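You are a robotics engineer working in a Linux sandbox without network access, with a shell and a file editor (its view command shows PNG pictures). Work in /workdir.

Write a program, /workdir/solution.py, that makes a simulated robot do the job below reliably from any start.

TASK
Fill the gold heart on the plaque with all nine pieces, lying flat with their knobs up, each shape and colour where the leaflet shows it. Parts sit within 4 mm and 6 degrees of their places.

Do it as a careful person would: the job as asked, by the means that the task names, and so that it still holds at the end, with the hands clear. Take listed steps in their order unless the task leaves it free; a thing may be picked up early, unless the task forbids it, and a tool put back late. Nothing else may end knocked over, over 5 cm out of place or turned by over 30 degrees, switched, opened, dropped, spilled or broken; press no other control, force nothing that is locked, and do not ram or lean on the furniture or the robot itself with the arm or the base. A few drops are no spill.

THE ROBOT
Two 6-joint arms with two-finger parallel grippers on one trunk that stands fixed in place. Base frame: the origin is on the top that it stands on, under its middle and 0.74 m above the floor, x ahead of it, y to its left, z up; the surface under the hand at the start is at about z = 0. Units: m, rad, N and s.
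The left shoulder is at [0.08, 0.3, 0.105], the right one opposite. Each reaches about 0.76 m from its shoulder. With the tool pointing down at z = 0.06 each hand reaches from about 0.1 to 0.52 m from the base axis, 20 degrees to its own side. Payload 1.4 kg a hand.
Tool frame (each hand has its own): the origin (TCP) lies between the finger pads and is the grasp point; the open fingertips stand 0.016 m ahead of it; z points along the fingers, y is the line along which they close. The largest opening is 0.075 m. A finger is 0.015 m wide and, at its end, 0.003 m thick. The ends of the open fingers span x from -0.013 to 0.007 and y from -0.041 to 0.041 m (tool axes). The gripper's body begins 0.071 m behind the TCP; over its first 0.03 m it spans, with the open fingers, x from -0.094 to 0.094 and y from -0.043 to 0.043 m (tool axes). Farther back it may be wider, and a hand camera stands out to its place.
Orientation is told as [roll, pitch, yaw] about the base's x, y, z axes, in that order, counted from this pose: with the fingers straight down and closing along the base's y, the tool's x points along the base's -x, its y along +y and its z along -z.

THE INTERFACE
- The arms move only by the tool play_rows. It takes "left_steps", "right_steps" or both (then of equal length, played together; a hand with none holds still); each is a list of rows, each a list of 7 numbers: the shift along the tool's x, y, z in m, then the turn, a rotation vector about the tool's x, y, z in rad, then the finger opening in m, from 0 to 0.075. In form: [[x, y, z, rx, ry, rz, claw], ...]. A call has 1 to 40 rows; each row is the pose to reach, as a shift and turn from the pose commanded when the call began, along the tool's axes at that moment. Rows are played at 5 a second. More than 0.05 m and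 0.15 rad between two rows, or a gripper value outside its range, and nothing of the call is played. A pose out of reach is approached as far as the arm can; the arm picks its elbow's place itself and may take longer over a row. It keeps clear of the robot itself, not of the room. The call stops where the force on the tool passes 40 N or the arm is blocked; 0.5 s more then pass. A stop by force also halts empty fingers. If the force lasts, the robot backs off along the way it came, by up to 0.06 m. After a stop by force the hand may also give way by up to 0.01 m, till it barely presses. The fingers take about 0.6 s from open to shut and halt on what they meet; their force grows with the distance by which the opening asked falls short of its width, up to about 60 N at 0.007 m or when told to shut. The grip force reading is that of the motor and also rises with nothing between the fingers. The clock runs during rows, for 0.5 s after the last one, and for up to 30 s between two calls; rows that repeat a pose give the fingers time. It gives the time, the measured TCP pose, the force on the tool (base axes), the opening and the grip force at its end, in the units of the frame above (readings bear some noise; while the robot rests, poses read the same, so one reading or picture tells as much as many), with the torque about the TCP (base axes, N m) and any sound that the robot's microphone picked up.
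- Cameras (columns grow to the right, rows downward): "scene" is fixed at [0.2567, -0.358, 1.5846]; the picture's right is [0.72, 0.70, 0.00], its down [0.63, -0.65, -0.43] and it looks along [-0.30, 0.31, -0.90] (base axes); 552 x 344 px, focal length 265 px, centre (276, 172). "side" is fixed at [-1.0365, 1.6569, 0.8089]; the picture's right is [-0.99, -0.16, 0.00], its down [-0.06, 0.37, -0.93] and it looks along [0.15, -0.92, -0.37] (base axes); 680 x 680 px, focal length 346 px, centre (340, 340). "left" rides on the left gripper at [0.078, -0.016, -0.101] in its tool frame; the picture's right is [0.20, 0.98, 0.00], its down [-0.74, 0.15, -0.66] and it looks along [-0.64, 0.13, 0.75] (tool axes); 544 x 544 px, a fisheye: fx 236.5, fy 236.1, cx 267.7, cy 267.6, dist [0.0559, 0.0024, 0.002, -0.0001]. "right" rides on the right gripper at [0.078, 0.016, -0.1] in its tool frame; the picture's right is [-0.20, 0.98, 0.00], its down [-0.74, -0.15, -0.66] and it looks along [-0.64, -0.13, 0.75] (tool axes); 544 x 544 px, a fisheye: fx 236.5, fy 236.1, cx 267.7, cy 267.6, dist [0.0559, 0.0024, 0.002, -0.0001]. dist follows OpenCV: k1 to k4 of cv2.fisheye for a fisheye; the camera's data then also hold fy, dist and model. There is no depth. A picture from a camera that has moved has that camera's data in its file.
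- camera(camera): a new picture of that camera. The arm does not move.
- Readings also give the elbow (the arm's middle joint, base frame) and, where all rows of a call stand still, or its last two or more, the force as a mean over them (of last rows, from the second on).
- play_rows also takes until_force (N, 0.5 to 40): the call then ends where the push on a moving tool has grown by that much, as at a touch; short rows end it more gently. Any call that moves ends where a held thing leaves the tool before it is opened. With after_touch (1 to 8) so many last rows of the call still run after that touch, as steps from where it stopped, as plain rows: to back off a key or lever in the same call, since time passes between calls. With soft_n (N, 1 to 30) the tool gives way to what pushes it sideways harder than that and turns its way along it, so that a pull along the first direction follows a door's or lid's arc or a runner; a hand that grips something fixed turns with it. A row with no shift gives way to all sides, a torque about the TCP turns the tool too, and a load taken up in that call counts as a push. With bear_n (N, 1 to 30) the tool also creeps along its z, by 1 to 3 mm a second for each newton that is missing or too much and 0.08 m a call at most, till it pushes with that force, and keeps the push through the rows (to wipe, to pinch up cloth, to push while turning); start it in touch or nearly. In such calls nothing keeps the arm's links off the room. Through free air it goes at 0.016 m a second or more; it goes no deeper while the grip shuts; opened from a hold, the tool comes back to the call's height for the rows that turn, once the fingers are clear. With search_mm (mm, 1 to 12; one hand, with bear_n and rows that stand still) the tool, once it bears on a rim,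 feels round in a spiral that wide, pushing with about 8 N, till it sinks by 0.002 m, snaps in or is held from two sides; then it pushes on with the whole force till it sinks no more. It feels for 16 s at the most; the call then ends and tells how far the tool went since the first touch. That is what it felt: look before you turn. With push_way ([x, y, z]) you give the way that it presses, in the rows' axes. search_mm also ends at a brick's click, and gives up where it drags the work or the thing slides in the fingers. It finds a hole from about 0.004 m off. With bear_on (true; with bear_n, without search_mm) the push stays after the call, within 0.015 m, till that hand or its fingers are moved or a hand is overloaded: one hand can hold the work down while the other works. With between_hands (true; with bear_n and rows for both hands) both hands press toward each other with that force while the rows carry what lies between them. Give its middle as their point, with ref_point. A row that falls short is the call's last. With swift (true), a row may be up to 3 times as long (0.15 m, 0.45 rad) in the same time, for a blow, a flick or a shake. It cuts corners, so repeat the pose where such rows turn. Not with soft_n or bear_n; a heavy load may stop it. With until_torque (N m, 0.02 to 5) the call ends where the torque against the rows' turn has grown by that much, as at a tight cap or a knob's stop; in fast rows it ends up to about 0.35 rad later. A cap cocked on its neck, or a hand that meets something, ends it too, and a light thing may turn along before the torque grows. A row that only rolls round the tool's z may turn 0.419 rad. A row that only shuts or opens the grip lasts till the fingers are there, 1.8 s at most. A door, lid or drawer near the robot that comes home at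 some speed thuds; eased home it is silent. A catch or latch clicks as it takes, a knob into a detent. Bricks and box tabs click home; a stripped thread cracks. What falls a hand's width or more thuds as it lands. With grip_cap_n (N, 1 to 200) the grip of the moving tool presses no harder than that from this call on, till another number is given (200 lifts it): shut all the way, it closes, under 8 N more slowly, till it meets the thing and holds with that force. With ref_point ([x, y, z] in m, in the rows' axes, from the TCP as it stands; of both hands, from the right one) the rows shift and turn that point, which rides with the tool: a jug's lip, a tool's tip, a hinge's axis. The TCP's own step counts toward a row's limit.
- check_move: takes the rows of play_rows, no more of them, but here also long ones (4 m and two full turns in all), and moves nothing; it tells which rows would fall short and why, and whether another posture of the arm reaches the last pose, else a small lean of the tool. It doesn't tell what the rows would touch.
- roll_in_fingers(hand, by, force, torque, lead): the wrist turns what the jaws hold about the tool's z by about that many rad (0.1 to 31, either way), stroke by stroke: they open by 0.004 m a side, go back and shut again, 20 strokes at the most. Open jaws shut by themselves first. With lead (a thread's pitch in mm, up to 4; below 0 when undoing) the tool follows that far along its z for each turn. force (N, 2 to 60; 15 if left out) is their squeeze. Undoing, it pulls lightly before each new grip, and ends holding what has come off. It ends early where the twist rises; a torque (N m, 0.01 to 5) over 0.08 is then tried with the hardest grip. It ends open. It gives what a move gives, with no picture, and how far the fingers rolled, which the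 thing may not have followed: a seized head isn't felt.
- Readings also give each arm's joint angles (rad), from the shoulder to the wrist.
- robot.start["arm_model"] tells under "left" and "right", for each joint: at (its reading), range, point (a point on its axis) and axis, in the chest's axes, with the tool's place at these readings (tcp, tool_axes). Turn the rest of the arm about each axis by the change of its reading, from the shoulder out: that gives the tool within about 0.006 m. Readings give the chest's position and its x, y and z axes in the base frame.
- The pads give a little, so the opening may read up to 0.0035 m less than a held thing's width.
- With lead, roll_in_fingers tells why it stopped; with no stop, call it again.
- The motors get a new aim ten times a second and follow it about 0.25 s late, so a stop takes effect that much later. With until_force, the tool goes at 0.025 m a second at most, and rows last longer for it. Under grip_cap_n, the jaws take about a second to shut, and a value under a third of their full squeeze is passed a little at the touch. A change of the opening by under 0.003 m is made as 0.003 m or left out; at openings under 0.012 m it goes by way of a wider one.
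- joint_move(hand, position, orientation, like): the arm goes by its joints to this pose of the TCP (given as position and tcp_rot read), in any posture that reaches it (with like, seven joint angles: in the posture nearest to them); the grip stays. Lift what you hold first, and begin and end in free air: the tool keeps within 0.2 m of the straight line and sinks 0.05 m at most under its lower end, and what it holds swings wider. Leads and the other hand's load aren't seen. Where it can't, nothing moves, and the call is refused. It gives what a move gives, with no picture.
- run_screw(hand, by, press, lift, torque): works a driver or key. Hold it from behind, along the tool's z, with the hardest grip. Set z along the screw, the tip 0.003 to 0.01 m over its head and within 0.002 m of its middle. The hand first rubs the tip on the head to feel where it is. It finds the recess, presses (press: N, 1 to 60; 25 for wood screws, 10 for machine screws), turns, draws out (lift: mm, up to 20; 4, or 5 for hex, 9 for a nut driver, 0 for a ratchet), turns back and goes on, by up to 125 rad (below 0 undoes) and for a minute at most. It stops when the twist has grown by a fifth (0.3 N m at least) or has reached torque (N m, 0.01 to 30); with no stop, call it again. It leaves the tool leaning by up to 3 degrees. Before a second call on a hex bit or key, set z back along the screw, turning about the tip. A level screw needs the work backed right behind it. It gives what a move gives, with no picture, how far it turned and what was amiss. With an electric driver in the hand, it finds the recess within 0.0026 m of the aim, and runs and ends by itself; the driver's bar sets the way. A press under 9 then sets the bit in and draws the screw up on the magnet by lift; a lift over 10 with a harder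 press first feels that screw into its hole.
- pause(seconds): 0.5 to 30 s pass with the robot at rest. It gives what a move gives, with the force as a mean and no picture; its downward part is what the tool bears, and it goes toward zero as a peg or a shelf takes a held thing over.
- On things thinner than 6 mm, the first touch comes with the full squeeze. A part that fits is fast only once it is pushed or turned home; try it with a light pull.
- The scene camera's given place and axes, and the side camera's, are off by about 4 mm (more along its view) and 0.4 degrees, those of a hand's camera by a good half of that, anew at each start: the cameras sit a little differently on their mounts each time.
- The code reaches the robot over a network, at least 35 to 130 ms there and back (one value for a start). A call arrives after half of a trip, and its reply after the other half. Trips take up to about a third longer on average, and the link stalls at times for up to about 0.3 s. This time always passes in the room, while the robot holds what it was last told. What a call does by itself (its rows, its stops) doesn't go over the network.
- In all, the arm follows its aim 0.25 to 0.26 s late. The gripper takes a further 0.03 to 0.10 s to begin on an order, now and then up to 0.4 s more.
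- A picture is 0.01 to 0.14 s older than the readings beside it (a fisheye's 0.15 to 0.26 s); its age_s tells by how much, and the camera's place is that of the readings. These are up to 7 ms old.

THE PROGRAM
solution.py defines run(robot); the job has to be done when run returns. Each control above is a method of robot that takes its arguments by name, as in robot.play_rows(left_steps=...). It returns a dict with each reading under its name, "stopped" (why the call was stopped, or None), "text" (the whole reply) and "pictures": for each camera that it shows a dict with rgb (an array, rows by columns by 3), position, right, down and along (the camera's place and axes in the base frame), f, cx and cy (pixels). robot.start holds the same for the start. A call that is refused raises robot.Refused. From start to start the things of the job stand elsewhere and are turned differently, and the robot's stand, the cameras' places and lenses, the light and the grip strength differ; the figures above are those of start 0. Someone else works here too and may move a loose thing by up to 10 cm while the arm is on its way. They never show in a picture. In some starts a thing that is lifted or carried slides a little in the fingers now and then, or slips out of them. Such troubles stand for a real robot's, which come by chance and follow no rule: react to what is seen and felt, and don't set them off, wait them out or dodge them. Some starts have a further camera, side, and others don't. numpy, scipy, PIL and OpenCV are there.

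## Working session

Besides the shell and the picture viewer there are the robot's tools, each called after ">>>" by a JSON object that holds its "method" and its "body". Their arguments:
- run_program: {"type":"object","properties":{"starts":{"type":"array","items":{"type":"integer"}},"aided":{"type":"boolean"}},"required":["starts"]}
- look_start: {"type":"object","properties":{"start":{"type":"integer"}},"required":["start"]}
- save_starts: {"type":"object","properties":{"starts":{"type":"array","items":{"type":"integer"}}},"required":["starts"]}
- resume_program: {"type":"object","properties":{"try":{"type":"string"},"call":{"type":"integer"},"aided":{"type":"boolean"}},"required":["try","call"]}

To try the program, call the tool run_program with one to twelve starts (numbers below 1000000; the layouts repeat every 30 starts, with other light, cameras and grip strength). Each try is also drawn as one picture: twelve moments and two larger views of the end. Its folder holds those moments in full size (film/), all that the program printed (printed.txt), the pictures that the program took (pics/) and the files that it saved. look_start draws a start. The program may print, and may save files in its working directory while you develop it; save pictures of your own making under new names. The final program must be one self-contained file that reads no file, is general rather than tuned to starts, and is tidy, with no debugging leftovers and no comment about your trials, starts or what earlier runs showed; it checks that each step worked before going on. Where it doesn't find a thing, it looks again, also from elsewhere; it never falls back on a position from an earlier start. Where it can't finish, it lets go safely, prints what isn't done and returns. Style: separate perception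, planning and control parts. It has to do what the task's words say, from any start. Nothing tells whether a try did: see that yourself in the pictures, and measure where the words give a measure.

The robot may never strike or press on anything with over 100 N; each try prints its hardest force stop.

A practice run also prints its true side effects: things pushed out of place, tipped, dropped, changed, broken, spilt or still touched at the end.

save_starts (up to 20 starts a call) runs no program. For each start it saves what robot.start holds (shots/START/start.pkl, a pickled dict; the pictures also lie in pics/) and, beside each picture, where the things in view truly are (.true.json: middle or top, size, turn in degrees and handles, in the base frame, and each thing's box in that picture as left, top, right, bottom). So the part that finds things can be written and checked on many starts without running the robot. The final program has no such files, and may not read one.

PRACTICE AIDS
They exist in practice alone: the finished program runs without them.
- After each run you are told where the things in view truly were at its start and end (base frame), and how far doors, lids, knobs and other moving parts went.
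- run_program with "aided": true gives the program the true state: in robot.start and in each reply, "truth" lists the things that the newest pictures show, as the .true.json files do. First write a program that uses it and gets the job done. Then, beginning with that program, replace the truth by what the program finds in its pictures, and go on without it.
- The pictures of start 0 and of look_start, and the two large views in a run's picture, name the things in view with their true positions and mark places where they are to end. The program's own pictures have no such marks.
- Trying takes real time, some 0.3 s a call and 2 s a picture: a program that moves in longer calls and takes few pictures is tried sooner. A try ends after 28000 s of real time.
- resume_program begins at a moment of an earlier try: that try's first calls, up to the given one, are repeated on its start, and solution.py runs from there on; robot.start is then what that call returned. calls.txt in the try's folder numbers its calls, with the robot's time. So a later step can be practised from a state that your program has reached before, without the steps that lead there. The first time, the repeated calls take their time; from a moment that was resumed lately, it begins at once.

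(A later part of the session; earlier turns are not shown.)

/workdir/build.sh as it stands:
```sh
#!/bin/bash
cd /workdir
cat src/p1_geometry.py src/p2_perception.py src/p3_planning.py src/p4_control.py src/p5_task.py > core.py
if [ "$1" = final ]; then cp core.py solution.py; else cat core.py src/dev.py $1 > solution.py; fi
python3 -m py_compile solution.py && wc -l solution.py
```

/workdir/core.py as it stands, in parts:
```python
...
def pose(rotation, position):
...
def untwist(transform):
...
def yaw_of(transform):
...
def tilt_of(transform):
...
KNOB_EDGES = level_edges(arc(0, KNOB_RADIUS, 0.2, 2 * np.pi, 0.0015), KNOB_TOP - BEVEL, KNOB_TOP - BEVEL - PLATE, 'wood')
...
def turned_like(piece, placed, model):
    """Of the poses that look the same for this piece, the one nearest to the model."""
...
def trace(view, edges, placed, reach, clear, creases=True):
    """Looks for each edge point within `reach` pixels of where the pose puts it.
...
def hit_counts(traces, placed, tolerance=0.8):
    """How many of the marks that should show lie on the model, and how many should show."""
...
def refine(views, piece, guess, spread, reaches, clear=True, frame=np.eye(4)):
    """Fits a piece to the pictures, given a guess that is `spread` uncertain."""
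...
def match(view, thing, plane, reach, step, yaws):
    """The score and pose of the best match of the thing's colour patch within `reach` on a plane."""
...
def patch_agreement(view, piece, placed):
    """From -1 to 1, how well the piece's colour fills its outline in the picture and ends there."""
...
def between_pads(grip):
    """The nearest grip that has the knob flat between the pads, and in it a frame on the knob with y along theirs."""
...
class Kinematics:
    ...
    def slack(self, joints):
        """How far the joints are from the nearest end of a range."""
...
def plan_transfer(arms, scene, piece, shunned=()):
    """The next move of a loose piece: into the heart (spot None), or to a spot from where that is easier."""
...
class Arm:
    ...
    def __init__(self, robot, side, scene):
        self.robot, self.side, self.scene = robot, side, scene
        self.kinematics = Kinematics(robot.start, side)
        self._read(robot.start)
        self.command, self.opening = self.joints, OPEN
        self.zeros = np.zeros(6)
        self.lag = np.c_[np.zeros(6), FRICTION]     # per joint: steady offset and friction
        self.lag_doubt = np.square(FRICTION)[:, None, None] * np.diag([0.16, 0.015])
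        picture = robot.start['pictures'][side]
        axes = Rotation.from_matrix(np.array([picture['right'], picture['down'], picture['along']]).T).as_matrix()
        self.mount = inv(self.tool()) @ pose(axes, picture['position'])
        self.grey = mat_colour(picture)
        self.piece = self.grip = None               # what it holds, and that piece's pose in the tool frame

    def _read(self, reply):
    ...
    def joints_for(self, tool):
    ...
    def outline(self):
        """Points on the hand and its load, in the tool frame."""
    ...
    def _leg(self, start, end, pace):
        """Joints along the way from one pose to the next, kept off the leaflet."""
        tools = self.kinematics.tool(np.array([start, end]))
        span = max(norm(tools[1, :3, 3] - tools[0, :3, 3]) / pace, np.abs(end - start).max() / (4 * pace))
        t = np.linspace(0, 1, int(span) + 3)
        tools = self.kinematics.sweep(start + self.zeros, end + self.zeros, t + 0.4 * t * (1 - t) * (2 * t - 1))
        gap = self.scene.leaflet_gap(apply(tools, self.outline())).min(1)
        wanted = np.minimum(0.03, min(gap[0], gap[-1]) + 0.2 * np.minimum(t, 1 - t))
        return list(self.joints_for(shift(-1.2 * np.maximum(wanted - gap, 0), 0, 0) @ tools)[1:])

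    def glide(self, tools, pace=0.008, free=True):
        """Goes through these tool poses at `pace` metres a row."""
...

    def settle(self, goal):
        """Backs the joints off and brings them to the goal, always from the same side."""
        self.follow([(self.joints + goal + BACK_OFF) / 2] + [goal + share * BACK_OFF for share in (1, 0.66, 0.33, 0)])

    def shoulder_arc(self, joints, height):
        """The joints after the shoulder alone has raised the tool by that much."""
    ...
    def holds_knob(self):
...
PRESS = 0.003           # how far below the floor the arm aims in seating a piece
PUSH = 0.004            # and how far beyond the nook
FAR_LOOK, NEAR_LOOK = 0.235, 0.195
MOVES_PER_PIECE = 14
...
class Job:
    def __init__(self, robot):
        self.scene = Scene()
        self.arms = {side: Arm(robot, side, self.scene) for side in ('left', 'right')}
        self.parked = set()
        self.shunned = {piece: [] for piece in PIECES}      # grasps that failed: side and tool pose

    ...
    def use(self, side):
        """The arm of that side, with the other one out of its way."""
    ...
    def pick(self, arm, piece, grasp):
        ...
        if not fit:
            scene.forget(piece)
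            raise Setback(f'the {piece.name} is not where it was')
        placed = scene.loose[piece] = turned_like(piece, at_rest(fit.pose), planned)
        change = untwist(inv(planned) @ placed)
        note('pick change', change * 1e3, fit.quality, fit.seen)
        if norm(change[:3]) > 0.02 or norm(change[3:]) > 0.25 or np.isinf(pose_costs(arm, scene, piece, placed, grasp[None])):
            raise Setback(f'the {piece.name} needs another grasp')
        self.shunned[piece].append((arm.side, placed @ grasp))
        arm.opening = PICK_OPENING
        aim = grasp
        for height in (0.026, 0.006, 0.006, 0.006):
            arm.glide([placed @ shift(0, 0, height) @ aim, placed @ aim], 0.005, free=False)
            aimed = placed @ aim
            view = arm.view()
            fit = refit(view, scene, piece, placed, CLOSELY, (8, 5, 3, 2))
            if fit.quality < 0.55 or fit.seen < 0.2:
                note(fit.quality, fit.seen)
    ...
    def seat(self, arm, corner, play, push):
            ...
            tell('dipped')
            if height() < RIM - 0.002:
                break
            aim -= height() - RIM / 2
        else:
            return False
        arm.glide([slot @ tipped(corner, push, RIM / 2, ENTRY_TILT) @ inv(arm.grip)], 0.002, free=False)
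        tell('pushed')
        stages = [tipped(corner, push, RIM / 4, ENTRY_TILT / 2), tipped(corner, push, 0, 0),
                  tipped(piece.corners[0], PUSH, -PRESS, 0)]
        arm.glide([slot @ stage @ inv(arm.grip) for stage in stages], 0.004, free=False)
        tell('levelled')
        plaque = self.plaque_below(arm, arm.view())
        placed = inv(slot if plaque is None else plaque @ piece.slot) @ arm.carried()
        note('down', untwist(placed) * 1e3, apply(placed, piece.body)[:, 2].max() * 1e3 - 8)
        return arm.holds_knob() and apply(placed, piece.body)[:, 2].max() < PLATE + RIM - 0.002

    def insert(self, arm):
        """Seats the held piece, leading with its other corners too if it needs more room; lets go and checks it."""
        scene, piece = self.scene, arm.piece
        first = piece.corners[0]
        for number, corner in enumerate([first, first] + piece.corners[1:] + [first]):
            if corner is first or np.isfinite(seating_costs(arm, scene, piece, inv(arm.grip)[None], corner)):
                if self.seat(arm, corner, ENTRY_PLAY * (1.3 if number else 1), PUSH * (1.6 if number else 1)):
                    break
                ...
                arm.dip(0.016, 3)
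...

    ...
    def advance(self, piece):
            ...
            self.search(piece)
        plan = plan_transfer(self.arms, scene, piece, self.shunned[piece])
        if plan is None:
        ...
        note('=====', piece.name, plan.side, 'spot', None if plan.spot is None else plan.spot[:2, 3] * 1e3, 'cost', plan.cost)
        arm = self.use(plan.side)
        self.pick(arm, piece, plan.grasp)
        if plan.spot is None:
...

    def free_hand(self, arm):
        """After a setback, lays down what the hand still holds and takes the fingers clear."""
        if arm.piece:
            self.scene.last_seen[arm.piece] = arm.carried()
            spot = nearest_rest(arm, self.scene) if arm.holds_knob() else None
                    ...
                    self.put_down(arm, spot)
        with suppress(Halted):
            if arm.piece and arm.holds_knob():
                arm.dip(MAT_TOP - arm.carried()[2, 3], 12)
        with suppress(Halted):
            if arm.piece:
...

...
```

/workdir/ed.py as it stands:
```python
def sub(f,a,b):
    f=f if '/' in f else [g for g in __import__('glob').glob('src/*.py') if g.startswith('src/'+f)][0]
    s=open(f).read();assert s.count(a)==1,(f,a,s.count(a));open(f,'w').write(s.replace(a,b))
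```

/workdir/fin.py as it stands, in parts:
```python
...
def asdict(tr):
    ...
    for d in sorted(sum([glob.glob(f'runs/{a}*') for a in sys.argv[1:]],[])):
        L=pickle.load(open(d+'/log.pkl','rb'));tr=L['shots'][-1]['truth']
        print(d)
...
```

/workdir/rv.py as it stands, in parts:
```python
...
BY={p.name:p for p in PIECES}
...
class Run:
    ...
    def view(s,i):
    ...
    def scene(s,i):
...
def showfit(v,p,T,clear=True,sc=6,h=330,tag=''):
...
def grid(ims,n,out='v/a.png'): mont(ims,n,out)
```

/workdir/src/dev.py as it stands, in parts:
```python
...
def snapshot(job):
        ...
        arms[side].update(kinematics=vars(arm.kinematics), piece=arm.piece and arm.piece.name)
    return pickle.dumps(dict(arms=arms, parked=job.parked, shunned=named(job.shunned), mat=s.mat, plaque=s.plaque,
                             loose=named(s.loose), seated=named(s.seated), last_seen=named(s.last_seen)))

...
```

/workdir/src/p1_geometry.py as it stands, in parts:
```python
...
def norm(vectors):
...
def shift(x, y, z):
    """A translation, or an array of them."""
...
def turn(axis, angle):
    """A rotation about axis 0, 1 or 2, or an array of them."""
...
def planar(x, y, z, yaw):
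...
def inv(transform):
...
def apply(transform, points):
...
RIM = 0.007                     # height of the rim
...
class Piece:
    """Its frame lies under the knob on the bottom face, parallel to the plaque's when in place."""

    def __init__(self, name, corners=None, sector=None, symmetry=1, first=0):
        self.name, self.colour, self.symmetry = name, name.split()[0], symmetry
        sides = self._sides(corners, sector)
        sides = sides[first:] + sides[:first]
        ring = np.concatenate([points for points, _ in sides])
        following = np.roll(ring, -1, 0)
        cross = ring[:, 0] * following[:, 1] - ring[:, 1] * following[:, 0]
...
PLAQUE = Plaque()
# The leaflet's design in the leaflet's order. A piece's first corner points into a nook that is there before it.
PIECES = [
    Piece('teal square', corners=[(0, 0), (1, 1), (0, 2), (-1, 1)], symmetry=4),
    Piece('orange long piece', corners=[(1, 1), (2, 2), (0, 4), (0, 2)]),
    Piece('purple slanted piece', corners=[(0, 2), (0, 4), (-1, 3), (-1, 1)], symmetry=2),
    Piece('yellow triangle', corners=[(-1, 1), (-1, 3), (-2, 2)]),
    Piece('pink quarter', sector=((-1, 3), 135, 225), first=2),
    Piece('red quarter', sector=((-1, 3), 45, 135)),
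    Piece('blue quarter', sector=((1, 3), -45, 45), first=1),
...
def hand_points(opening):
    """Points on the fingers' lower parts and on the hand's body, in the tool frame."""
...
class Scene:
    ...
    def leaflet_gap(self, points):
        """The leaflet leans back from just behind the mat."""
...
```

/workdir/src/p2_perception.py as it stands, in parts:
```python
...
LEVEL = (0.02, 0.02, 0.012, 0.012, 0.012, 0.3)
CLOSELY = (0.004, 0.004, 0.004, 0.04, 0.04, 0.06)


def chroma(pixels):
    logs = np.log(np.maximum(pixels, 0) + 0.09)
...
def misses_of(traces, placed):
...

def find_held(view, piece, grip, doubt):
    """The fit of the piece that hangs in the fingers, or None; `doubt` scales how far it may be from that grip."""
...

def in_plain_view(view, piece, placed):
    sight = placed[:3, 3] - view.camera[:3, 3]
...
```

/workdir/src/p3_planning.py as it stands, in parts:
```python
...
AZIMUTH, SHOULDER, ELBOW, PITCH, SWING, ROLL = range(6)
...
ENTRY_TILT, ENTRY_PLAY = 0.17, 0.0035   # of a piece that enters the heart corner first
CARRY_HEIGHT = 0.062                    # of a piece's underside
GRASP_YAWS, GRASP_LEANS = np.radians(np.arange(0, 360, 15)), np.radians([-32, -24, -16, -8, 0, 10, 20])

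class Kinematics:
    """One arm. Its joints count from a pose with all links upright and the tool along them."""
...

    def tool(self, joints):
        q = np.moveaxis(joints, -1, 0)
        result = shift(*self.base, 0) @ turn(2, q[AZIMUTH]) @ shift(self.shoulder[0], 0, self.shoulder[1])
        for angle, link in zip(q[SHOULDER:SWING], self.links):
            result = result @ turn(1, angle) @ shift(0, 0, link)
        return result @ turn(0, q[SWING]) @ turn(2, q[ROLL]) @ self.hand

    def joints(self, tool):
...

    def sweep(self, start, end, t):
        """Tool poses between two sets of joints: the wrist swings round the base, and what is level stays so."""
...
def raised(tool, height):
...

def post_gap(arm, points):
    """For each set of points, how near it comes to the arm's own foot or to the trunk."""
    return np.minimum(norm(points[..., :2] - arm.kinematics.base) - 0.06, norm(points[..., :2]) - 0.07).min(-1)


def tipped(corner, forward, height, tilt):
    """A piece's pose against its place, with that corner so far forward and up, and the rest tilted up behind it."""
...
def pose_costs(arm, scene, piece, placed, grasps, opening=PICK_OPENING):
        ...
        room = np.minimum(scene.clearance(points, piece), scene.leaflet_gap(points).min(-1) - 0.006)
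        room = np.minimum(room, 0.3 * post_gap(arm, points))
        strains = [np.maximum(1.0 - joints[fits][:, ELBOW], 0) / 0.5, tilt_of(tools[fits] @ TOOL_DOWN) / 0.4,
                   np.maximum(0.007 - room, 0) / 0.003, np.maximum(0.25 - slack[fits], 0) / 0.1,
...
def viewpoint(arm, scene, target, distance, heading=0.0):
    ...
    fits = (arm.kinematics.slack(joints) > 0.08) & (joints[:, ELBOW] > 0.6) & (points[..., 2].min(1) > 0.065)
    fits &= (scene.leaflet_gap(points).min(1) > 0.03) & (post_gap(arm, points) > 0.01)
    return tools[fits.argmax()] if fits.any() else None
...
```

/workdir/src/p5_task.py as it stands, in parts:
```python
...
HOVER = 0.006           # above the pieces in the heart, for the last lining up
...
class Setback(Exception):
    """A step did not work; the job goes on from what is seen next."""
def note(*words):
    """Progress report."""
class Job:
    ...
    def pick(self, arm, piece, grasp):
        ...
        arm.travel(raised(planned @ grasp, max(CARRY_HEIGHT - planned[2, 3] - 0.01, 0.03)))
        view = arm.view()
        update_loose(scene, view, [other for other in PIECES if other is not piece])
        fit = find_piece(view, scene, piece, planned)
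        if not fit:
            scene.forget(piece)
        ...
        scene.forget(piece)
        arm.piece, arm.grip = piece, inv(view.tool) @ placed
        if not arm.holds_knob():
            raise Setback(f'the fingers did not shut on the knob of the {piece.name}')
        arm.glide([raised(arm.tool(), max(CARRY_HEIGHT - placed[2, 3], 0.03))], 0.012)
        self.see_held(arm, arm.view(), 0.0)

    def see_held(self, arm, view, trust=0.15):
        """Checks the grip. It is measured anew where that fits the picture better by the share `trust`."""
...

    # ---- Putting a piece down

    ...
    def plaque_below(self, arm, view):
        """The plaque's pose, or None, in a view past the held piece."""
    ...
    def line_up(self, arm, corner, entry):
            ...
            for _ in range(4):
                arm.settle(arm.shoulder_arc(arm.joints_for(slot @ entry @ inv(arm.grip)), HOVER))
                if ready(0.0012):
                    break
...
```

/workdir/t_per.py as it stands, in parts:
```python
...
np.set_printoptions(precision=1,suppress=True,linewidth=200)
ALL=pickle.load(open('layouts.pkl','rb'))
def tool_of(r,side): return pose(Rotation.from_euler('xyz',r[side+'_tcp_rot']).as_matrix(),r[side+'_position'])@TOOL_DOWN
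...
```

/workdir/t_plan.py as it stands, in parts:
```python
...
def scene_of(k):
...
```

```bash
cd /workdir; cp -r src src_v4; python3 - <<'E'
from ed import sub
# --- own body
sub('p3','''GRASP_YAWS, GRASP_LEANS =''','''# Balls on the left hand (centre, radius) that the upper arm's axis has to stay out of.
HAND_BALLS = np.array([(0.077, -0.017, -0.121, 0.065), (-0.051, 0, -0.069, 0.11), (0, -0.054, -0.058, 0.058),
                       (0, 0.054, -0.058, 0.058), (0, -0.037, 0, 0.055), (0, 0.037, 0, 0.055)])
GRASP_YAWS, GRASP_LEANS =''')
sub('p3','''    def tool(self, joints):
        q = np.moveaxis(joints, -1, 0)
        result = shift(*self.base, 0) @ turn(2, q[AZIMUTH]) @ shift(self.shoulder[0], 0, self.shoulder[1])
        for angle, link in zip(q[SHOULDER:SWING], self.links):
            result = result @ turn(1, angle) @ shift(0, 0, link)
        return result @ turn(0, q[SWING]) @ turn(2, q[ROLL]) @ self.hand
''','''    def upper_arm(self, joints):
        shoulder = planar(*self.base, 0, joints[..., AZIMUTH]) @ shift(self.shoulder[0], 0, self.shoulder[1])
        return shoulder @ turn(1, joints[..., SHOULDER])

    def tool(self, joints):
        result = self.upper_arm(joints)
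        for link, axis, joint in zip(self.links, (1, 1, 0), (ELBOW, PITCH, SWING)):
            result = result @ shift(0, 0, link) @ turn(axis, joints[..., joint])
        return result @ turn(2, joints[..., ROLL]) @ self.hand
''')
sub('p3','''    def sweep(self, start''','''    def own_gap(self, joints):
        """How near the hand comes to the upper arm."""
        centres = HAND_BALLS[:, :3] * (1, np.sign(self.base[1]), 1)
        local = apply(inv(self.upper_arm(joints)) @ self.tool(joints), centres)
        return (norm(local - np.clip(local[..., 2:], 0, self.links[0]) * Z) - HAND_BALLS[:, 3]).min(-1)

    def sweep(self, start''')
sub('p3','''def post_gap(arm, points):
    """For each set of points, how near it comes to the arm's own foot or to the trunk."""
    return np.minimum(norm(points[..., :2] - arm.kinematics.base) - 0.06, norm(points[..., :2]) - 0.07).min(-1)
''','''def stand_gap(arm, points):
    """For each set of points, how near it comes to the arms' feet or to the trunk."""
    feet = np.maximum(points[..., 0] - arm.kinematics.base[0] - 0.05, points[..., 2] - 0.08)
    return np.minimum(feet, norm(points[..., :2]) - 0.07).min(-1)
''')
sub('p3','''        room = np.minimum(room, 0.3 * post_gap(arm, points))
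''','''        own = np.min([arm.kinematics.own_gap(q[fits]) for q in (joints, lifted)] + [stand_gap(arm, points)], 0)
        room = np.minimum(room, 0.2 * own)
''')
sub('p3','''(post_gap(arm, points) > 0.01)''','''(stand_gap(arm, points) > 0.02)
    fits &= arm.kinematics.own_gap(joints) > 0.03''')
sub('p4','''        """Joints along the way from one pose to the next, kept off the leaflet."""
''','''        """Joints along the way from one pose to the next, kept off the leaflet and the upper arm."""
        def lack(gaps):
            return np.maximum(np.minimum(0.03, min(gaps[0], gaps[-1]) + 0.2 * np.minimum(t, 1 - t)) - gaps, 0)

''')
sub('p4','''        gap = self.scene.leaflet_gap(apply(tools, self.outline())).min(1)
        wanted = np.minimum(0.03, min(gap[0], gap[-1]) + 0.2 * np.minimum(t, 1 - t))
        return list(self.joints_for(shift(-1.2 * np.maximum(wanted - gap, 0), 0, 0) @ tools)[1:])
''','''        tools = shift(-1.2 * lack(self.scene.leaflet_gap(apply(tools, self.outline())).min(1)), 0, 0) @ tools
        joints = self.joints_for(tools)
        return list(self.stretched(joints, 1.3 * lack(self.kinematics.own_gap(joints)))[1:])

    def stretched(self, joints, distance):
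        """The joints with the tool that much farther from the arm's foot."""
        azimuth = joints[..., AZIMUTH]
        return self.joints_for(shift(distance * np.cos(azimuth), distance * np.sin(azimuth), 0) @ self.tool(joints))
''')
sub('p4','''    def settle(self, goal):''','''    def make_room(self):
        """Takes the hand away from the upper arm, if it is close to it."""
        lack = 0.04 - self.kinematics.own_gap(self.joints)
        if lack > 0:
            self.glide([raised(self.tool(self.stretched(self.joints, 1.3 * lack)), 0.02)])

    def settle(self, goal):''')
# --- pushes
sub('p1','''    """Its frame lies under the knob on the bottom face, parallel to the plaque's when in place."""

    def __init__(self, name, corners=None, sector=None, symmetry=1, first=0):
        self.name, self.colour, self.symmetry = name, name.split()[0], symmetry
''','''    """Its frame lies under the knob on the bottom face, parallel to the plaque's when in place.

    Its corner `first` points into a nook that is there before it, and is aimed `push` beyond that nook.
    """

    def __init__(self, name, corners=None, sector=None, symmetry=1, first=0, push=0.004):
        self.name, self.colour, self.symmetry, self.push = name, name.split()[0], symmetry, push
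''')
sub('p1',"""# The leaflet's design in the leaflet's order. A piece's first corner points into a nook that is there before it.""","""# The leaflet's design in the leaflet's order. Pushed hard, the triangle would wedge its neighbours apart.""")
sub('p1',"(-2, 2)]),","(-2, 2)], push=0.001),")
sub('p1',"135, 225), first=2),","135, 225), first=2, push=0.0025),")
sub('p1',"45, 135)),","45, 135), push=0.003),")
sub('p5','''PUSH = 0.004            # and how far beyond the nook
''','')
sub('p5','''        stages = [tipped(corner, push, RIM / 4, ENTRY_TILT / 2), tipped(corner, push, 0, 0),
                  tipped(piece.corners[0], PUSH, -PRESS, 0)]
''','''        room_for_others = piece.push if len(self.scene.seated) < len(PIECES) - 1 else 0
        stages = [tipped(corner, push, RIM / 4, ENTRY_TILT / 2), tipped(corner, push, 0, 0),
                  tipped(piece.corners[0], room_for_others, -PRESS, 0)]
''')
sub('p5','''ENTRY_PLAY * (1.3 if number else 1), PUSH * (1.6 if number else 1)):''','''ENTRY_PLAY * (1.3 if number else 1), piece.push + (0.0024 if number else 0)):''')
# --- shunning and retreat
sub('p5','''        self.shunned[piece].append((arm.side, placed @ grasp))
''','')
sub('p5','''        arm = self.use(plan.side)
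''','''        self.tried[piece].append((plan.side, scene.loose[piece] @ plan.grasp))
        arm = self.use(plan.side)
''')
sub('p5','''self.shunned = {piece: [] for piece in PIECES}      # grasps that failed: side and tool pose''','''self.tried = {piece: [] for piece in PIECES}        # grasps so far: side and tool pose''')
sub('p5','self.shunned[piece])','self.tried[piece])')
sub('p5','''        if arm.piece:
            self.scene.last_seen''','''        with suppress(Halted):
            arm.make_room()
        if arm.piece:
            self.scene.last_seen''')
s=open('src/dev.py').read().replace('job.shunned','job.tried');open('src/dev.py','w').write(s)
E
cat > q.py <<'E'
import pickle
exec(open('src/p1_geometry.py').read());exec(open('src/p3_planning.py').read())
B,C,FREE,kv=pickle.load(open('selfb.pkl','rb'))
K=Kinematics.__new__(Kinematics);vars(K).update(kv)
class A: kinematics=K
Q=K.joints(B);print(np.abs(K.tool(Q)-B).max())
g=np.minimum(K.own_gap(Q),stand_gap(A,apply(B,hand_points(0.028))))
print(np.percentile(g*1e3,[0,2,10,50,90,98,100]).round())
for i in np.argsort(-g)[:6]: print(round(g[i]*1e3),B[i,:3,3].round(3),C[i].round(2))
for q in ([0,-48,126,81,-10,-61],[0,-30,124,85,1,-52],[-14,-31,124,86,1,-10]): print(K.own_gap(np.radians(q)))
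E
python3 q.py
```

```text
6.661338147750939e-16
[-55. -27. -14.  -2.   3.   7.   9.]
9 [0.157 0.242 0.074] [-0.49  0.04  0.36 -0.48  0.03]
8 [0.139 0.35  0.067] [0.51 0.03 0.7  0.3  0.03]
7 [0.178 0.306 0.07 ] [ 0.09  0.03  0.36 -0.44  0.08]
7 [0.212 0.301 0.036] [0.   0.   5.76 0.   0.03]
7 [0.175 0.411 0.077] [ 0.74  0.04 -0.39 -0.29  0.08]
7 [0.178 0.191 0.07 ] [-0.78  0.03 -0.02 -0.13  0.08]
0.004438132531427802
0.002012643537148341
-0.0025143499787325663
```

```bash
cd /workdir; python3 - <<'E'
from ed import sub
sub('p3','room = np.minimum(room, 0.2 * own)','room = np.minimum(room, 0.25 * (own - 0.008))')
E
./build.sh; cat > t_held.py <<'E'
from rv import *
import sys
def knob_share(v,T):
    m=trace(v,KNOB_EDGES,T,2,True,False);h,s=hit_counts([m],T);return h/s
def cands(view,piece,grip):
    grip, frame = between_pads(grip)
    expected, spread = view.tool @ grip, np.array([0.002, 4e-4, 0.001, 0.006, 0.015, 0.05])
    G=[(expected,spread)]
    for pitch in (0, -0.25, 0.25, -0.5, 0.5):
        swung = expected @ frame @ turn(1, pitch) @ inv(frame)
        matched = match(view, piece, swung, 0.012, 0.0015, np.arange(-5, 6) * 0.1)[1]
        G.append((view.tool @ between_pads(inv(view.tool) @ matched)[0], (0.005, 4e-4, 0.005, 0.006, 0.2, 0.2)))
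    out=[]
    for guess,spread in G:
        f=refine([view], piece, guess, spread, (6, 4, 3, 2, 2), frame=between_pads(inv(view.tool) @ guess)[1])
        out.append((inv(view.tool)@f.pose,f.quality,f.seen,knob_share(view,f.pose),tilt_of(inv(expected)@f.pose),patch_agreement(view,piece,f.pose)))
    return out
out=[]
for d in sorted(glob.glob('runs/01[34]_*'))[int(sys.argv[1])::2]:
    r=Run(d[5:]);n=0
    for i,h in enumerate(r.shots):
        if not h['piece']: n=0;continue
        n+=1
        if n==1: g0=h['grip'];ep=dict(run=d[5:],i=i,piece=h['piece'],g0=g0,c=[]);out.append(ep)
        if n<=3 and 0.007<h['opening']<0.015: ep['c'].append(cands(r.view(i),BY[h['piece']],g0))
pickle.dump(out,open(f'held{sys.argv[1]}.pkl','wb'))
E
python3 t_held.py 0 & python3 t_held.py 1; wait
cat > q.py <<'E'
from rv import *
E=sum([pickle.load(open(f'held{k}.pkl','rb')) for k in (0,1)],[])
def choose(c,kw,sw,early=0.88):
    best=None
    for k,(g,q,s,kn,t,pa) in enumerate(c):
        m=q+kw*kn-sw*t
        if s>0.3 and q>0.65 and (best is None or m>best[0]+0.03):
            best=(m,g,k)
            if q>early and k==0: break
    return best
def dist(p,a,b):
    a=turned_like(p,a,b);return norm(apply(a,p.body)-apply(b,p.body)).max()*1e3
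for kw,sw in ((0,0),(0.3,0),(0,0.5),(0.3,0.5),(0.5,1),(0,1),(0.3,2),(0,100)):
    D=[];none=0;far=[]
    for e in E:
        p=BY[e['piece']];gs=[choose(c,kw,sw) for c in e['c']];none+=sum(g is None for g in gs);gs=[g[1] for g in gs if g]
        if len(gs)>1: D.append((max(dist(p,a,b) for a in gs for b in gs),e['run'],e['i'],e['piece']))
        far+=[tilt_of(inv(between_pads(e['g0'])[0])@g) for g in gs]
    d=np.array([x[0] for x in D]);print(kw,sw,len(d),'none',none,np.percentile(d,[50,75,90,95,98,100]),'tilt',np.percentile(far,[50,90,95,98,100])*1e3)
    if (kw,sw)==(0.3,0.5): print([(round(x[0],1),)+x[1:] for x in sorted(D)[-6:]])
E
python3 q.py
```

```text
1681 solution.py
0 0 171 none 3 [ 0.6  0.9  1.2  2.1  5.2 37.9] tilt [  4.6  12.4  16.8  27.7 849. ]
0.3 0 171 none 3 [ 0.6  0.8  1.2  1.6  3.  10.6] tilt [  4.5  12.2  16.   24.8 167. ]
0 0.5 171 none 3 [ 0.6  0.8  1.2  1.6  4.3 10.6] tilt [  4.5  12.1  15.1  23.  102.3]
0.3 0.5 171 none 3 [ 0.6  0.8  1.2  1.3  2.4 10.6] tilt [  4.5  11.9  14.7  21.  102.3]
[(np.float64(2.1), '014_start43', 40, 'yellow triangle'), (np.float64(2.4), '013_start17', 76, 'red quarter'), (np.float64(2.5), '013_start28', 84, 'purple slanted piece'), (np.float64(3.8), '014_start40', 44, 'yellow triangle'), (np.float64(5.0), '014_start35', 41, 'yellow triangle'), (np.float64(10.6), '014_start59', 44, 'yellow triangle')]
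0.5 1 171 none 3 [ 0.6  0.8  1.2  1.4  2.4 10.6] tilt [  4.5  12.   15.   22.5 102.3]
0 1 171 none 3 [ 0.6  0.8  1.2  1.4  3.2 10.6] tilt [  4.5  12.   15.   22.9 102.3]
0.3 2 171 none 3 [ 0.6  0.8  1.2  1.3  2.3 10.6] tilt [  4.5  11.9  14.5  21.  102.3]
0 100 171 none 3 [0.6 0.8 1.2 1.4 2.3 5. ] tilt [ 4.4 11.7 13.8 20.3 28.8]
```

```bash
cd /workdir; cat >> q.py <<'E'
ims=[]
for e in E:
    if (e['run'],e['i']) in (('014_start59',44),('014_start35',41),('014_start40',44)):
        r=Run(e['run'])
        for k,c in enumerate(e['c']):
            b=choose(c,0.3,1);v=r.view(e['i']+k)
            ims.append(showfit(v,BY[e['piece']],v.tool@(b[1] if b else e['g0']),sc=3,h=230,tag=f"{e['run'][-2:]} {k} {b and b[2]}"))
            print(e['run'],k,[np.round([x[1],x[2],x[3],x[4],x[5]],2).tolist() for x in c[:3]],b and untwist(inv(e['g0'])@b[1])*1e3)
grid(ims,3)
E
python3 q.py | tail -9
```

```text
014_start35 0 [[0.44, 0.26, 0.75, 0.0, 0.97], [0.59, 0.36, 0.83, 0.04, 0.96], [0.62, 0.35, 0.5, 0.27, 0.9]] None
014_start35 1 [[0.72, 0.41, 0.25, 0.01, 0.94], [0.73, 0.45, 0.3, 0.02, 0.93], [0.69, 0.42, 0.17, 0.21, 0.9]] [  -0.2   -2.3    0.5   -5.6  -41.9 -146.1]
014_start35 2 [[0.28, 0.16, 0.36, 0.01, 0.8], [0.8, 0.5, 0.27, 0.03, 0.95], [0.61, 0.38, 0.38, 0.32, 0.89]] [   0.    -3.8    4.6  -25.6  -46.4 -148.5]
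014_start40 0 [[0.67, 0.51, 0.42, 0.02, 0.95], [0.87, 0.66, 0.31, 0.03, 0.95], [0.65, 0.49, 0.38, 0.39, 0.93]] [  1.2  -3.   -3.9 -10.1 -24.8  63.8]
014_start40 1 [[0.93, 0.71, 0.92, 0.0, 0.93], [0.95, 0.72, 1.0, 0.0, 0.94], [0.68, 0.51, 0.31, 0.32, 0.9]] [-0.6 -2.3 -1.2  3.9  2.2 68.7]
014_start40 2 [[0.95, 0.71, 1.0, 0.01, 0.95], [0.95, 0.72, 1.0, 0.03, 0.95], [0.93, 0.7, 1.0, 0.04, 0.93]] [  0.5  -2.4  -2.2   1.5 -12.6  69.8]
014_start59 0 [[0.66, 0.36, 0.45, 0.0, 0.97], [0.91, 0.5, 0.82, 0.1, 0.96], [0.85, 0.5, 0.46, 0.34, 0.88]] [ -0.6   2.4  -2.5 102.2   6.  -57.3]
014_start59 1 [[0.91, 0.51, 0.27, 0.01, 0.92], [0.89, 0.52, 0.27, 0.03, 0.92], [0.83, 0.5, 0.23, 0.28, 0.82]] [ -0.2  -0.8   1.    9.4   0.6 -37.6]
014_start59 2 [[0.76, 0.44, 0.17, 0.0, 0.96], [0.89, 0.51, 0.2, 0.01, 0.95], [0.83, 0.49, 0.09, 0.08, 0.96]] [  0.3  -2.1   3.3  -8.3  -2.  -48.2]
```

View /workdir/v/a.png

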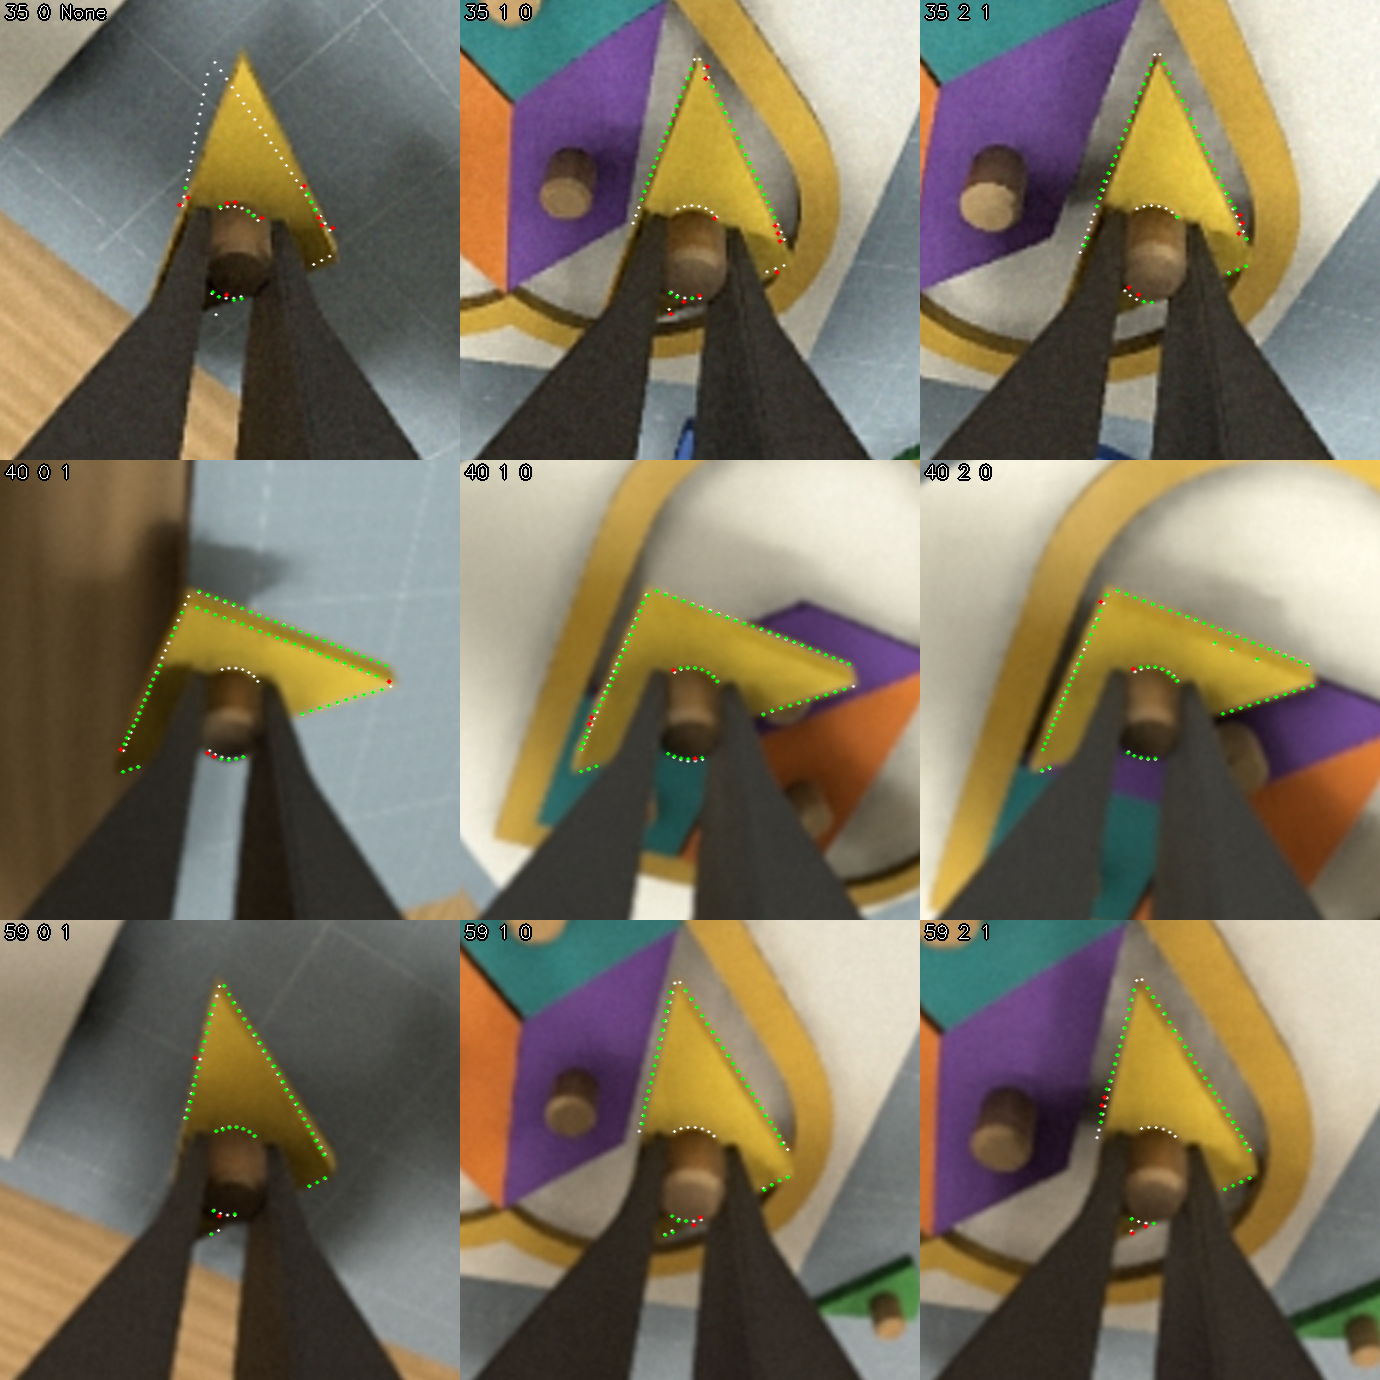

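```bash
cd /workdir; python3 - <<'E'
from ed import sub
s=open('src/p2_perception.py').read()
a=s.index('def find_held(');b=s.index('def in_plain_view')
s=s[:a]+'''def find_held(view, piece, grip):
    """The fit of the piece that hangs in the fingers, or None. Of like fits, the one nearest to that grip wins."""
    grip, frame = between_pads(grip)
    expected, yaws = view.tool @ grip, np.arange(-5, 6) * 0.1

    def guesses():
        yield expected, HELD_FAST
        yield expected @ turn(2, yaw_of(inv(expected) @ match(view, piece, expected, 0.003, 0.0015, yaws)[1])), HELD_FAST
        for pitch in (0, -0.25, 0.25, -0.5, 0.5):
            matched = match(view, piece, expected @ frame @ turn(1, pitch) @ inv(frame), 0.012, 0.0015, yaws)[1]
            yield view.tool @ between_pads(inv(view.tool) @ matched)[0], HELD_LOOSELY

    best, best_merit = None, 0.0
    for guess, spread in guesses():
        fit = refine([view], piece, guess, spread, (6, 4, 3, 2, 2), frame=between_pads(inv(view.tool) @ guess)[1])
        hits, shown = hit_counts([trace(view, KNOB_EDGES, fit.pose, 2, True, False)], fit.pose)
        change = inv(expected @ frame) @ fit.pose @ frame
        merit = fit.quality + 0.3 * hits / shown - 0.7 * tilt_of(change) - 30 * norm(change[:3, 3])
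        if fit.seen > 0.3 and fit.quality > 0.65 and merit > best_merit:
            best, best_merit = fit, merit
        if best and best.quality > 0.88 and spread is HELD_FAST:
            break
    return best


def outline_shift(view, piece, before, after):
    """By how many pixels the outline that shows lies elsewhere for the second pose."""
    marks = trace(view, piece.edges, before, 2, True, False)
    change = misses_of([marks], after) - misses_of([marks], before)
    return norm(change[marks.counted]) / np.sqrt(max(marks.counted.sum(), 1))


'''+s[b:]
open('src/p2_perception.py','w').write(s)
sub('p2','''CLOSELY = (0.004, 0.004, 0.004, 0.04, 0.04, 0.06)
''','''CLOSELY = (0.004, 0.004, 0.004, 0.04, 0.04, 0.06)
HELD_FAST = (0.002, 0.0004, 0.001, 0.006, 0.015, 0.05)
HELD_LOOSELY = (0.005, 0.0004, 0.005, 0.006, 0.2, 0.2)
''')
s=open('src/p5_task.py').read()
a=s.index('    def see_held(');b=s.index('    # ---- Putting a piece down')
s=s[:a]+'''    def see_held(self, arm, view, fresh=False):
        """Checks the grip, and measures it if it is fresh or the piece has slid; tells whether it did so."""
        if not arm.holds_knob():
            raise Setback(f'the {arm.piece.name} has slipped out')
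        kept = refine([view], arm.piece, view.tool @ arm.grip, (1e-6,) * 6, (2,))
        fit = find_held(view, arm.piece, arm.grip) if fresh or kept.quality < 0.8 else None
        note('      held', kept.quality, kept.seen, fit and fit.quality, fit and untwist(inv(view.tool @ arm.grip) @ fit.pose) * 1e3, fit and outline_shift(view, arm.piece, kept.pose, fit.pose))
        if fit and (fresh or fit.quality > kept.quality + 0.15 and outline_shift(view, arm.piece, kept.pose, fit.pose) > 2):
            arm.grip = inv(view.tool) @ fit.pose
            return True
        return False

'''+s[b:]
open('src/p5_task.py','w').write(s)
sub('p5','self.see_held(arm, arm.view(), 0.0)','self.see_held(arm, arm.view(), fresh=True)')
sub('p5','''            view = arm.view()
            self.see_held(arm, view)
            before, plaque = self.scene.plaque, self.plaque_below(arm, view)
            if plaque is None or np.abs''','''            view = arm.view()
            slid = self.see_held(arm, view)
            before, plaque = self.scene.plaque, self.plaque_below(arm, view)
            if slid or plaque is None or np.abs''')
sub('p5','''                arm.settle(arm.shoulder_arc(arm.joints_for(slot @ entry @ inv(arm.grip)), HOVER))
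''','''                goal = arm.shoulder_arc(arm.joints_for(slot @ entry @ inv(arm.grip)), HOVER)
                if arm.kinematics.slack(goal) < 0 or np.abs(goal - arm.joints).max() > 0.3:
                    return None
                arm.settle(goal)
''')
E
./build.sh; cat > t_held.py <<'E'
from rv import *
import sys
out=[]
for d in sorted(glob.glob('runs/01[34]_*'))[int(sys.argv[1])::2]:
    r=Run(d[5:]);n=0
    for i,h in enumerate(r.shots):
        if not h['piece']: n=0;continue
        n+=1
        if n==1: g0=h['grip'];ep=dict(run=d[5:],i=i,piece=h['piece'],g0=g0,c=[]);out.append(ep)
        if n<=3 and 0.007<h['opening']<0.015:
            v=r.view(i);f=find_held(v,BY[h['piece']],g0);ep['c'].append(f and inv(v.tool)@f.pose)
pickle.dump(out,open(f'held{sys.argv[1]}.pkl','wb'))
E
python3 t_held.py 0 & python3 t_held.py 1; wait
cat > q.py <<'E'
from rv import *
E=sum([pickle.load(open(f'held{k}.pkl','rb')) for k in (0,1)],[])
def dist(p,a,b):
    a=turned_like(p,a,b);return norm(apply(a,p.body)-apply(b,p.body)).max()*1e3
D=[];none=0;far=[]
for e in E:
    p=BY[e['piece']];gs=e['c'];none+=sum(g is None for g in gs);gs=[g for g in gs if g is not None]
    if len(gs)>1: D.append((max(dist(p,a,b) for a in gs for b in gs),e['run'],e['i'],e['piece']))
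    far+=[tilt_of(inv(between_pads(e['g0'])[0])@g) for g in gs]
d=np.array([x[0] for x in D]);print(len(d),'none',none,np.percentile(d,[50,75,90,95,98,100]),'tilt',np.percentile(far,[50,90,95,98,100])*1e3)
print([(round(float(x[0]),1),)+x[1:] for x in sorted(D)[-6:]])
E
python3 q.py
```

```text
1698 solution.py
171 none 3 [ 0.6  0.8  1.2  1.3  2.3 10.6] tilt [  4.5  12.1  15.1  22.9 102.3]
[(1.8, '014_start40', 23, 'orange long piece'), (2.1, '014_start43', 40, 'yellow triangle'), (2.4, '013_start17', 76, 'red quarter'), (2.5, '013_start28', 84, 'purple slanted piece'), (3.6, '014_start40', 44, 'yellow triangle'), (10.6, '014_start59', 44, 'yellow triangle')]
```

```bash
cd /workdir; python3 - <<'E'
from ed import sub
s=open('src/p5_task.py').read()
a=s.index('    def see_held(');b=s.index('    # ---- Putting a piece down')
s=s[:a]+'''    def see_held(self, arm, view, gain=0.15, pixels=0.0):
        """Checks the grip. Takes a new one, and says so, if that fits better by `gain` and lies `pixels` away."""
        piece = arm.piece
        if not arm.holds_knob():
            raise Setback(f'the {piece.name} has slipped out')
        kept = refine([view], piece, view.tool @ arm.grip, (1e-6,) * 6, (2,))
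        fit = kept.quality + gain < 1 and find_held(view, piece, turned_like(piece, arm.first_grip, arm.grip))
        note('      held', kept.quality, kept.seen, fit and fit.quality, fit and untwist(inv(view.tool @ arm.grip) @ fit.pose) * 1e3, fit and outline_shift(view, arm.piece, kept.pose, fit.pose))
        if fit and fit.quality > kept.quality + gain and outline_shift(view, piece, kept.pose, fit.pose) >= pixels:
            arm.grip = inv(view.tool) @ fit.pose
            return True
        return False

'''+s[b:]
open('src/p5_task.py','w').write(s)
sub('p5','self.see_held(arm, arm.view(), fresh=True)','self.see_held(arm, arm.view(), gain=0.0)')
sub('p5','slid = self.see_held(arm, view)','slid = self.see_held(arm, view, pixels=2.0)')
sub('p5','''        arm.piece, arm.grip = piece, inv(view.tool) @ placed
''','''        arm.piece = piece
        arm.grip = arm.first_grip = inv(view.tool) @ placed
''')
sub('p4','''        self.piece = self.grip = None               # what it holds, and that piece's pose in the tool frame
''','''        self.piece = None                           # what it holds
        self.grip = self.first_grip = None          # that piece's pose in the tool frame, now and when taken
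''')
E
./build.sh; cat > q.py <<'E'
from t_plan import *
np.set_printoptions(precision=0,suppress=True)
import time
# pieces near the left arm's foot
for k,name,xy in ((4,'pink quarter',(0.162,0.228)),(18,'teal square',(0.175,0.261)),(18,'teal square',(0.15,0.3)),(18,'teal square',(0.13,0.25)),(18,'teal square',(0.13,0.1)),(18,'teal square',(0.13,0.0))):
    sc=scene_of(k);p=[q for q in PIECES if q.name==name][0];sc.loose[p]=planar(*xy,0.004,0.3)
    pl=plan_transfer(arms,sc,p)
    if pl is None: print(xy,None);continue
    a=arms[pl.side];q=a.joints_for(sc.loose[p]@pl.grasp)
    print(xy,pl.side,round(pl.cost,1),pl.spot is None,np.degrees(q),round(a.kinematics.own_gap(q),3))
E
python3 q.py; python3 t_plan.py | tail -30
```

```text
1701 solution.py
(0.162, 0.228) left 1.5 True [-26. -22. 130.  72.  -0. -28.] 0.025
(0.175, 0.261) left 1.5 True [-10. -23. 131.  72.  -0. -27.] 0.023
(0.15, 0.3) None
(0.13, 0.25) None
(0.13, 0.1) right 7.1 True [ 70.  34.  71.  77. -10.  83.] 0.221
(0.13, 0.0) None
0 l-16(3) r-8>l-16(2) l-8(1) l-16(2) l-16(1) r-24(3) l-8(1) r-24(5) l-8(2) 1.4s
1 l0(0) r-16(2) l-8(2) l-16(3) l0(0) l20(7) l-16(2) r0>l-8(1) l-16(2) 1.5s
2 l0(0) r0>l-16(3) l-8(1) l0(2) l0(1) l-16(3) l-8(1) r-32>l-8(1) l-16(2) 1.0s
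3 l0(0) r-8(2) l0(0) l0(1) l10(2) l-8(2) l-8(2) r-24(3) l0(1) 0.1s
4 l0(0) r-8(1) l-8(1) r-8(2) l0(2) r-16(2) l-8(1) l-16(3) l-8(1) 0.2s
5 l0(0) r-8(1) l0(0) l-8(2) l0(0) r-16(2) l0(2) r-16(3) l-8(5) 1.2s
6 l0(1) r-8(1) l-8(1) r-8(1) l0(1) r-16(2) l-16(2) r-32(6) l-16(3) 0.9s
7 l0(0) r-8(1) l-8(0) r-8(2) l0(1) r-16(2) l-8(1) r-16(2) l-8(4) 0.2s
8 l0(0) r-16(2) l-8(1) l-16(2) l0(0) l-24(5) l-8(1) r-8>l-8(1) l-16(2) 1.7s
9 l-8(1) r-8(1) l-8(1) r10(2) l-8(1) r20(7) l-24(6) r-16(1) l-16(2) 1.3s
10 l0(0) r-8(1) l0(0) l0(1) l0(1) l-8(1) l-8(1) l10(3) l0(1) 0.1s
11 l0(0) r-8(1) l-8(0) r-16(2) l0(0) r-16(2) r-16(4) l-16(2) l-8(1) 0.2s
12 l0(0) r-8(1) l-8(1) r-16(2) l0(0) r-24(4) l-8(3) r-24(6) r-32(6) 2.2s
13 l-8(1) r0(1) l-16(2) r-8(1) l-8(1) r-8(1) l0>r-8(1) r-24(4) l20>r-8(1) 2.2s
14 l-8(1) r-8(1) l-8(1) r-8(1) l-8(1) r-16(2) l-16(4) r20(5) l-24(5) 2.1s
15 l0(0) r-16(3) l-8(0) l-16(4) l0(1) r-24>l-8(1) l-8(1) r-24(5) l-8(1) 1.5s
16 l0(0) r0(1) l-8(1) r10(3) l0(1) r-16(3) l-8(1) r-16(2) l-8(1) 0.2s
17 l10(4) r20(6) l-24(4) l-24(5) l-32(7) r-16(3) l-16(3) r-16(1) l-16(3) 1.0s
18 l10(2) r0(1) l-8(0) r-8(1) l0(0) r-8(1) l-8(2) r-8(1) l-16(2) 0.2s
19 l0(0) r-8(1) l-8(1) r-16(3) l0(1) r-24(6) l-8(1) r-24(4) l-24(4) 0.8s
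20 l0(0) r-16(2) l0(0) l-16(2) l0(2) l20(5) l-16(2) r-24(4) l0(4) 0.9s
21 l0(0) r-8(1) l-8(0) r-16(3) l0(1) r-24>l-16(2) l-16(2) r-16(3) l-8(6) 1.6s
22 l-8(1) r-8(1) l-16(2) r0(1) l0(2) r0(4) l-24(6) r-8(2) l0>r-8(1) 1.7s
23 l-8(1) r-8(1) l-8(1) r-8(1) l-8(1) r-16(3) r-24(5) l20(7) l-24(5) 2.4s
24 l0(0) r-16(2) l-8(1) r0>l0(1) l0(0) l20(5) l-8(2) l-16(2) l-8(5) 1.2s
25 l0(0) r-16(3) l-8(0)  l0(1) l-24(4) l-16(2) l20(6) l-8(1) 0.8s
26 l-8(1) r0>l-8(0) l-8(0) l0(0) l0(1) l-8(1) l-8(1) l-24(5) l10(4) 1.3s
27 l0(0) r-16(3) l-8(1) l-16(3) l0(0) r0>l-8(1) l-8(1) r-16>l-8(1) l-24>l-8(1) 2.3s
28 l0(0) r-8(1) l-8(0) r-8(2) l0(0) r-16(2) l-8(1) l-16(2) l-8(1) 0.1s
29 l0(0) r-8(1) l0(1) l0(2)  l-16(2) l10(2) r-16(2) l-8(1) 0.1s
```

```bash
cd /workdir; cat > q.py <<'E'
import pickle,glob
from fin import *
np.set_printoptions(precision=3)
ALL=pickle.load(open('layouts.pkl','rb'))
for d in sorted(glob.glob('runs/0*_start*')):
    try: S=pickle.load(open(d+'/log.pkl','rb'))['shots']
    except Exception: continue
    if len(S)<20 or not isinstance(S[0],dict) or not S[0].get('truth'): continue
    k=int(d.split('start')[1]);L=ALL[k%30];touched=set();out=[]
    for i,h in enumerate(S):
        if h.get('piece'): touched.add(h['piece'].replace(' piece',''))
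        for n,t in asdict(h['truth']).items():
            m=n.replace(' piece','')
            if n in L and m not in touched and norm(np.subtract(t['centre'][:2],L[n]['centre'][:2]))>0.012:
                touched.add(m);out.append(f"{m}@{i} {L[n]['centre'][:2]}->{t['centre'][:2]} {norm(np.subtract(t['centre'][:2],L[n]['centre'][:2])):.3f} dyaw {t['yaw']-L[n]['yaw']:.0f} tilt {t['tilt']}")
    print(d[5:],out)
P=np.array([t['centre'][:2] for L in ALL.values() for n,t in L.items() if n.endswith('piece')])
r=np.minimum(norm(P-(0.06,0.3)),norm(P-(0.06,-0.3)));print(np.sort(r)[:20],P[:,0].min(),P[:,1].min(),P[:,1].max())
E
python3 q.py
```

```text
011_start28 ['teal square@15 [0.259, 0.344]->[0.25, 0.046] 0.298 dyaw -109 tilt 1', 'orange long@32 [0.476, -0.261]->[0.301, 0.01] 0.323 dyaw 38 tilt 1', 'purple slanted@40 [0.433, 0.341]->[0.296, 0.062] 0.311 dyaw -46 tilt 1', 'pink quarter@58 [0.223, 0.229]->[0.319, 0.103] 0.158 dyaw -109 tilt 0', 'red quarter@70 [0.463, -0.054]->[0.34, 0.079] 0.181 dyaw 43 tilt 1', 'blue quarter@79 [0.448, 0.168]->[0.316, -0.013] 0.224 dyaw 23 tilt 2', 'pink wedge@111 [0.481, 0.063]->[0.348, 0.019] 0.140 dyaw -72 tilt 8', 'green wedge@139 [0.439, 0.245]->[0.339, -0.008] 0.272 dyaw -72 tilt 0']
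012_start10 []
012_start2 []
012_start28 ['heart plaque@126 [0.289, 0.044]->[0.314, 0.021] 0.034 dyaw 0 tilt 0']
013_start0 []
013_start17 []
013_start2 ['red quarter@26 [0.384, -0.038]->[0.292, -0.05] 0.093 dyaw -6 tilt 0']
013_start28 []
014_start33 []
014_start34 []
014_start35 []
014_start37 []
014_start40 []
014_start43 ['pink quarter@94 [0.295, 0.167]->[0.348, 0.198] 0.061 dyaw -332 tilt 0']
014_start46 ['green wedge@84 [0.344, 0.245]->[0.317, 0.184] 0.067 dyaw -22 tilt 0']
014_start48 ['purple slanted@22 [0.384, 0.336]->[0.364, 0.272] 0.067 dyaw 0 tilt 0']
014_start52 []
014_start56 []
014_start57 ['pink wedge@79 [0.49, -0.062]->[0.489, -0.003] 0.059 dyaw 1 tilt 0', 'heart plaque@84 [0.339, 0.094]->[0.316, 0.088] 0.024 dyaw 5 tilt 0']
014_start59 ['orange long@22 [0.438, -0.274]->[0.443, -0.222] 0.052 dyaw -348 tilt 0']
[0.121 0.125 0.137 0.141 0.141 0.143 0.147 0.149 0.153 0.159 0.16  0.165 0.169 0.17  0.175 0.177 0.177 0.178 0.179 0.18 ] 0.149 -0.425 0.529
```

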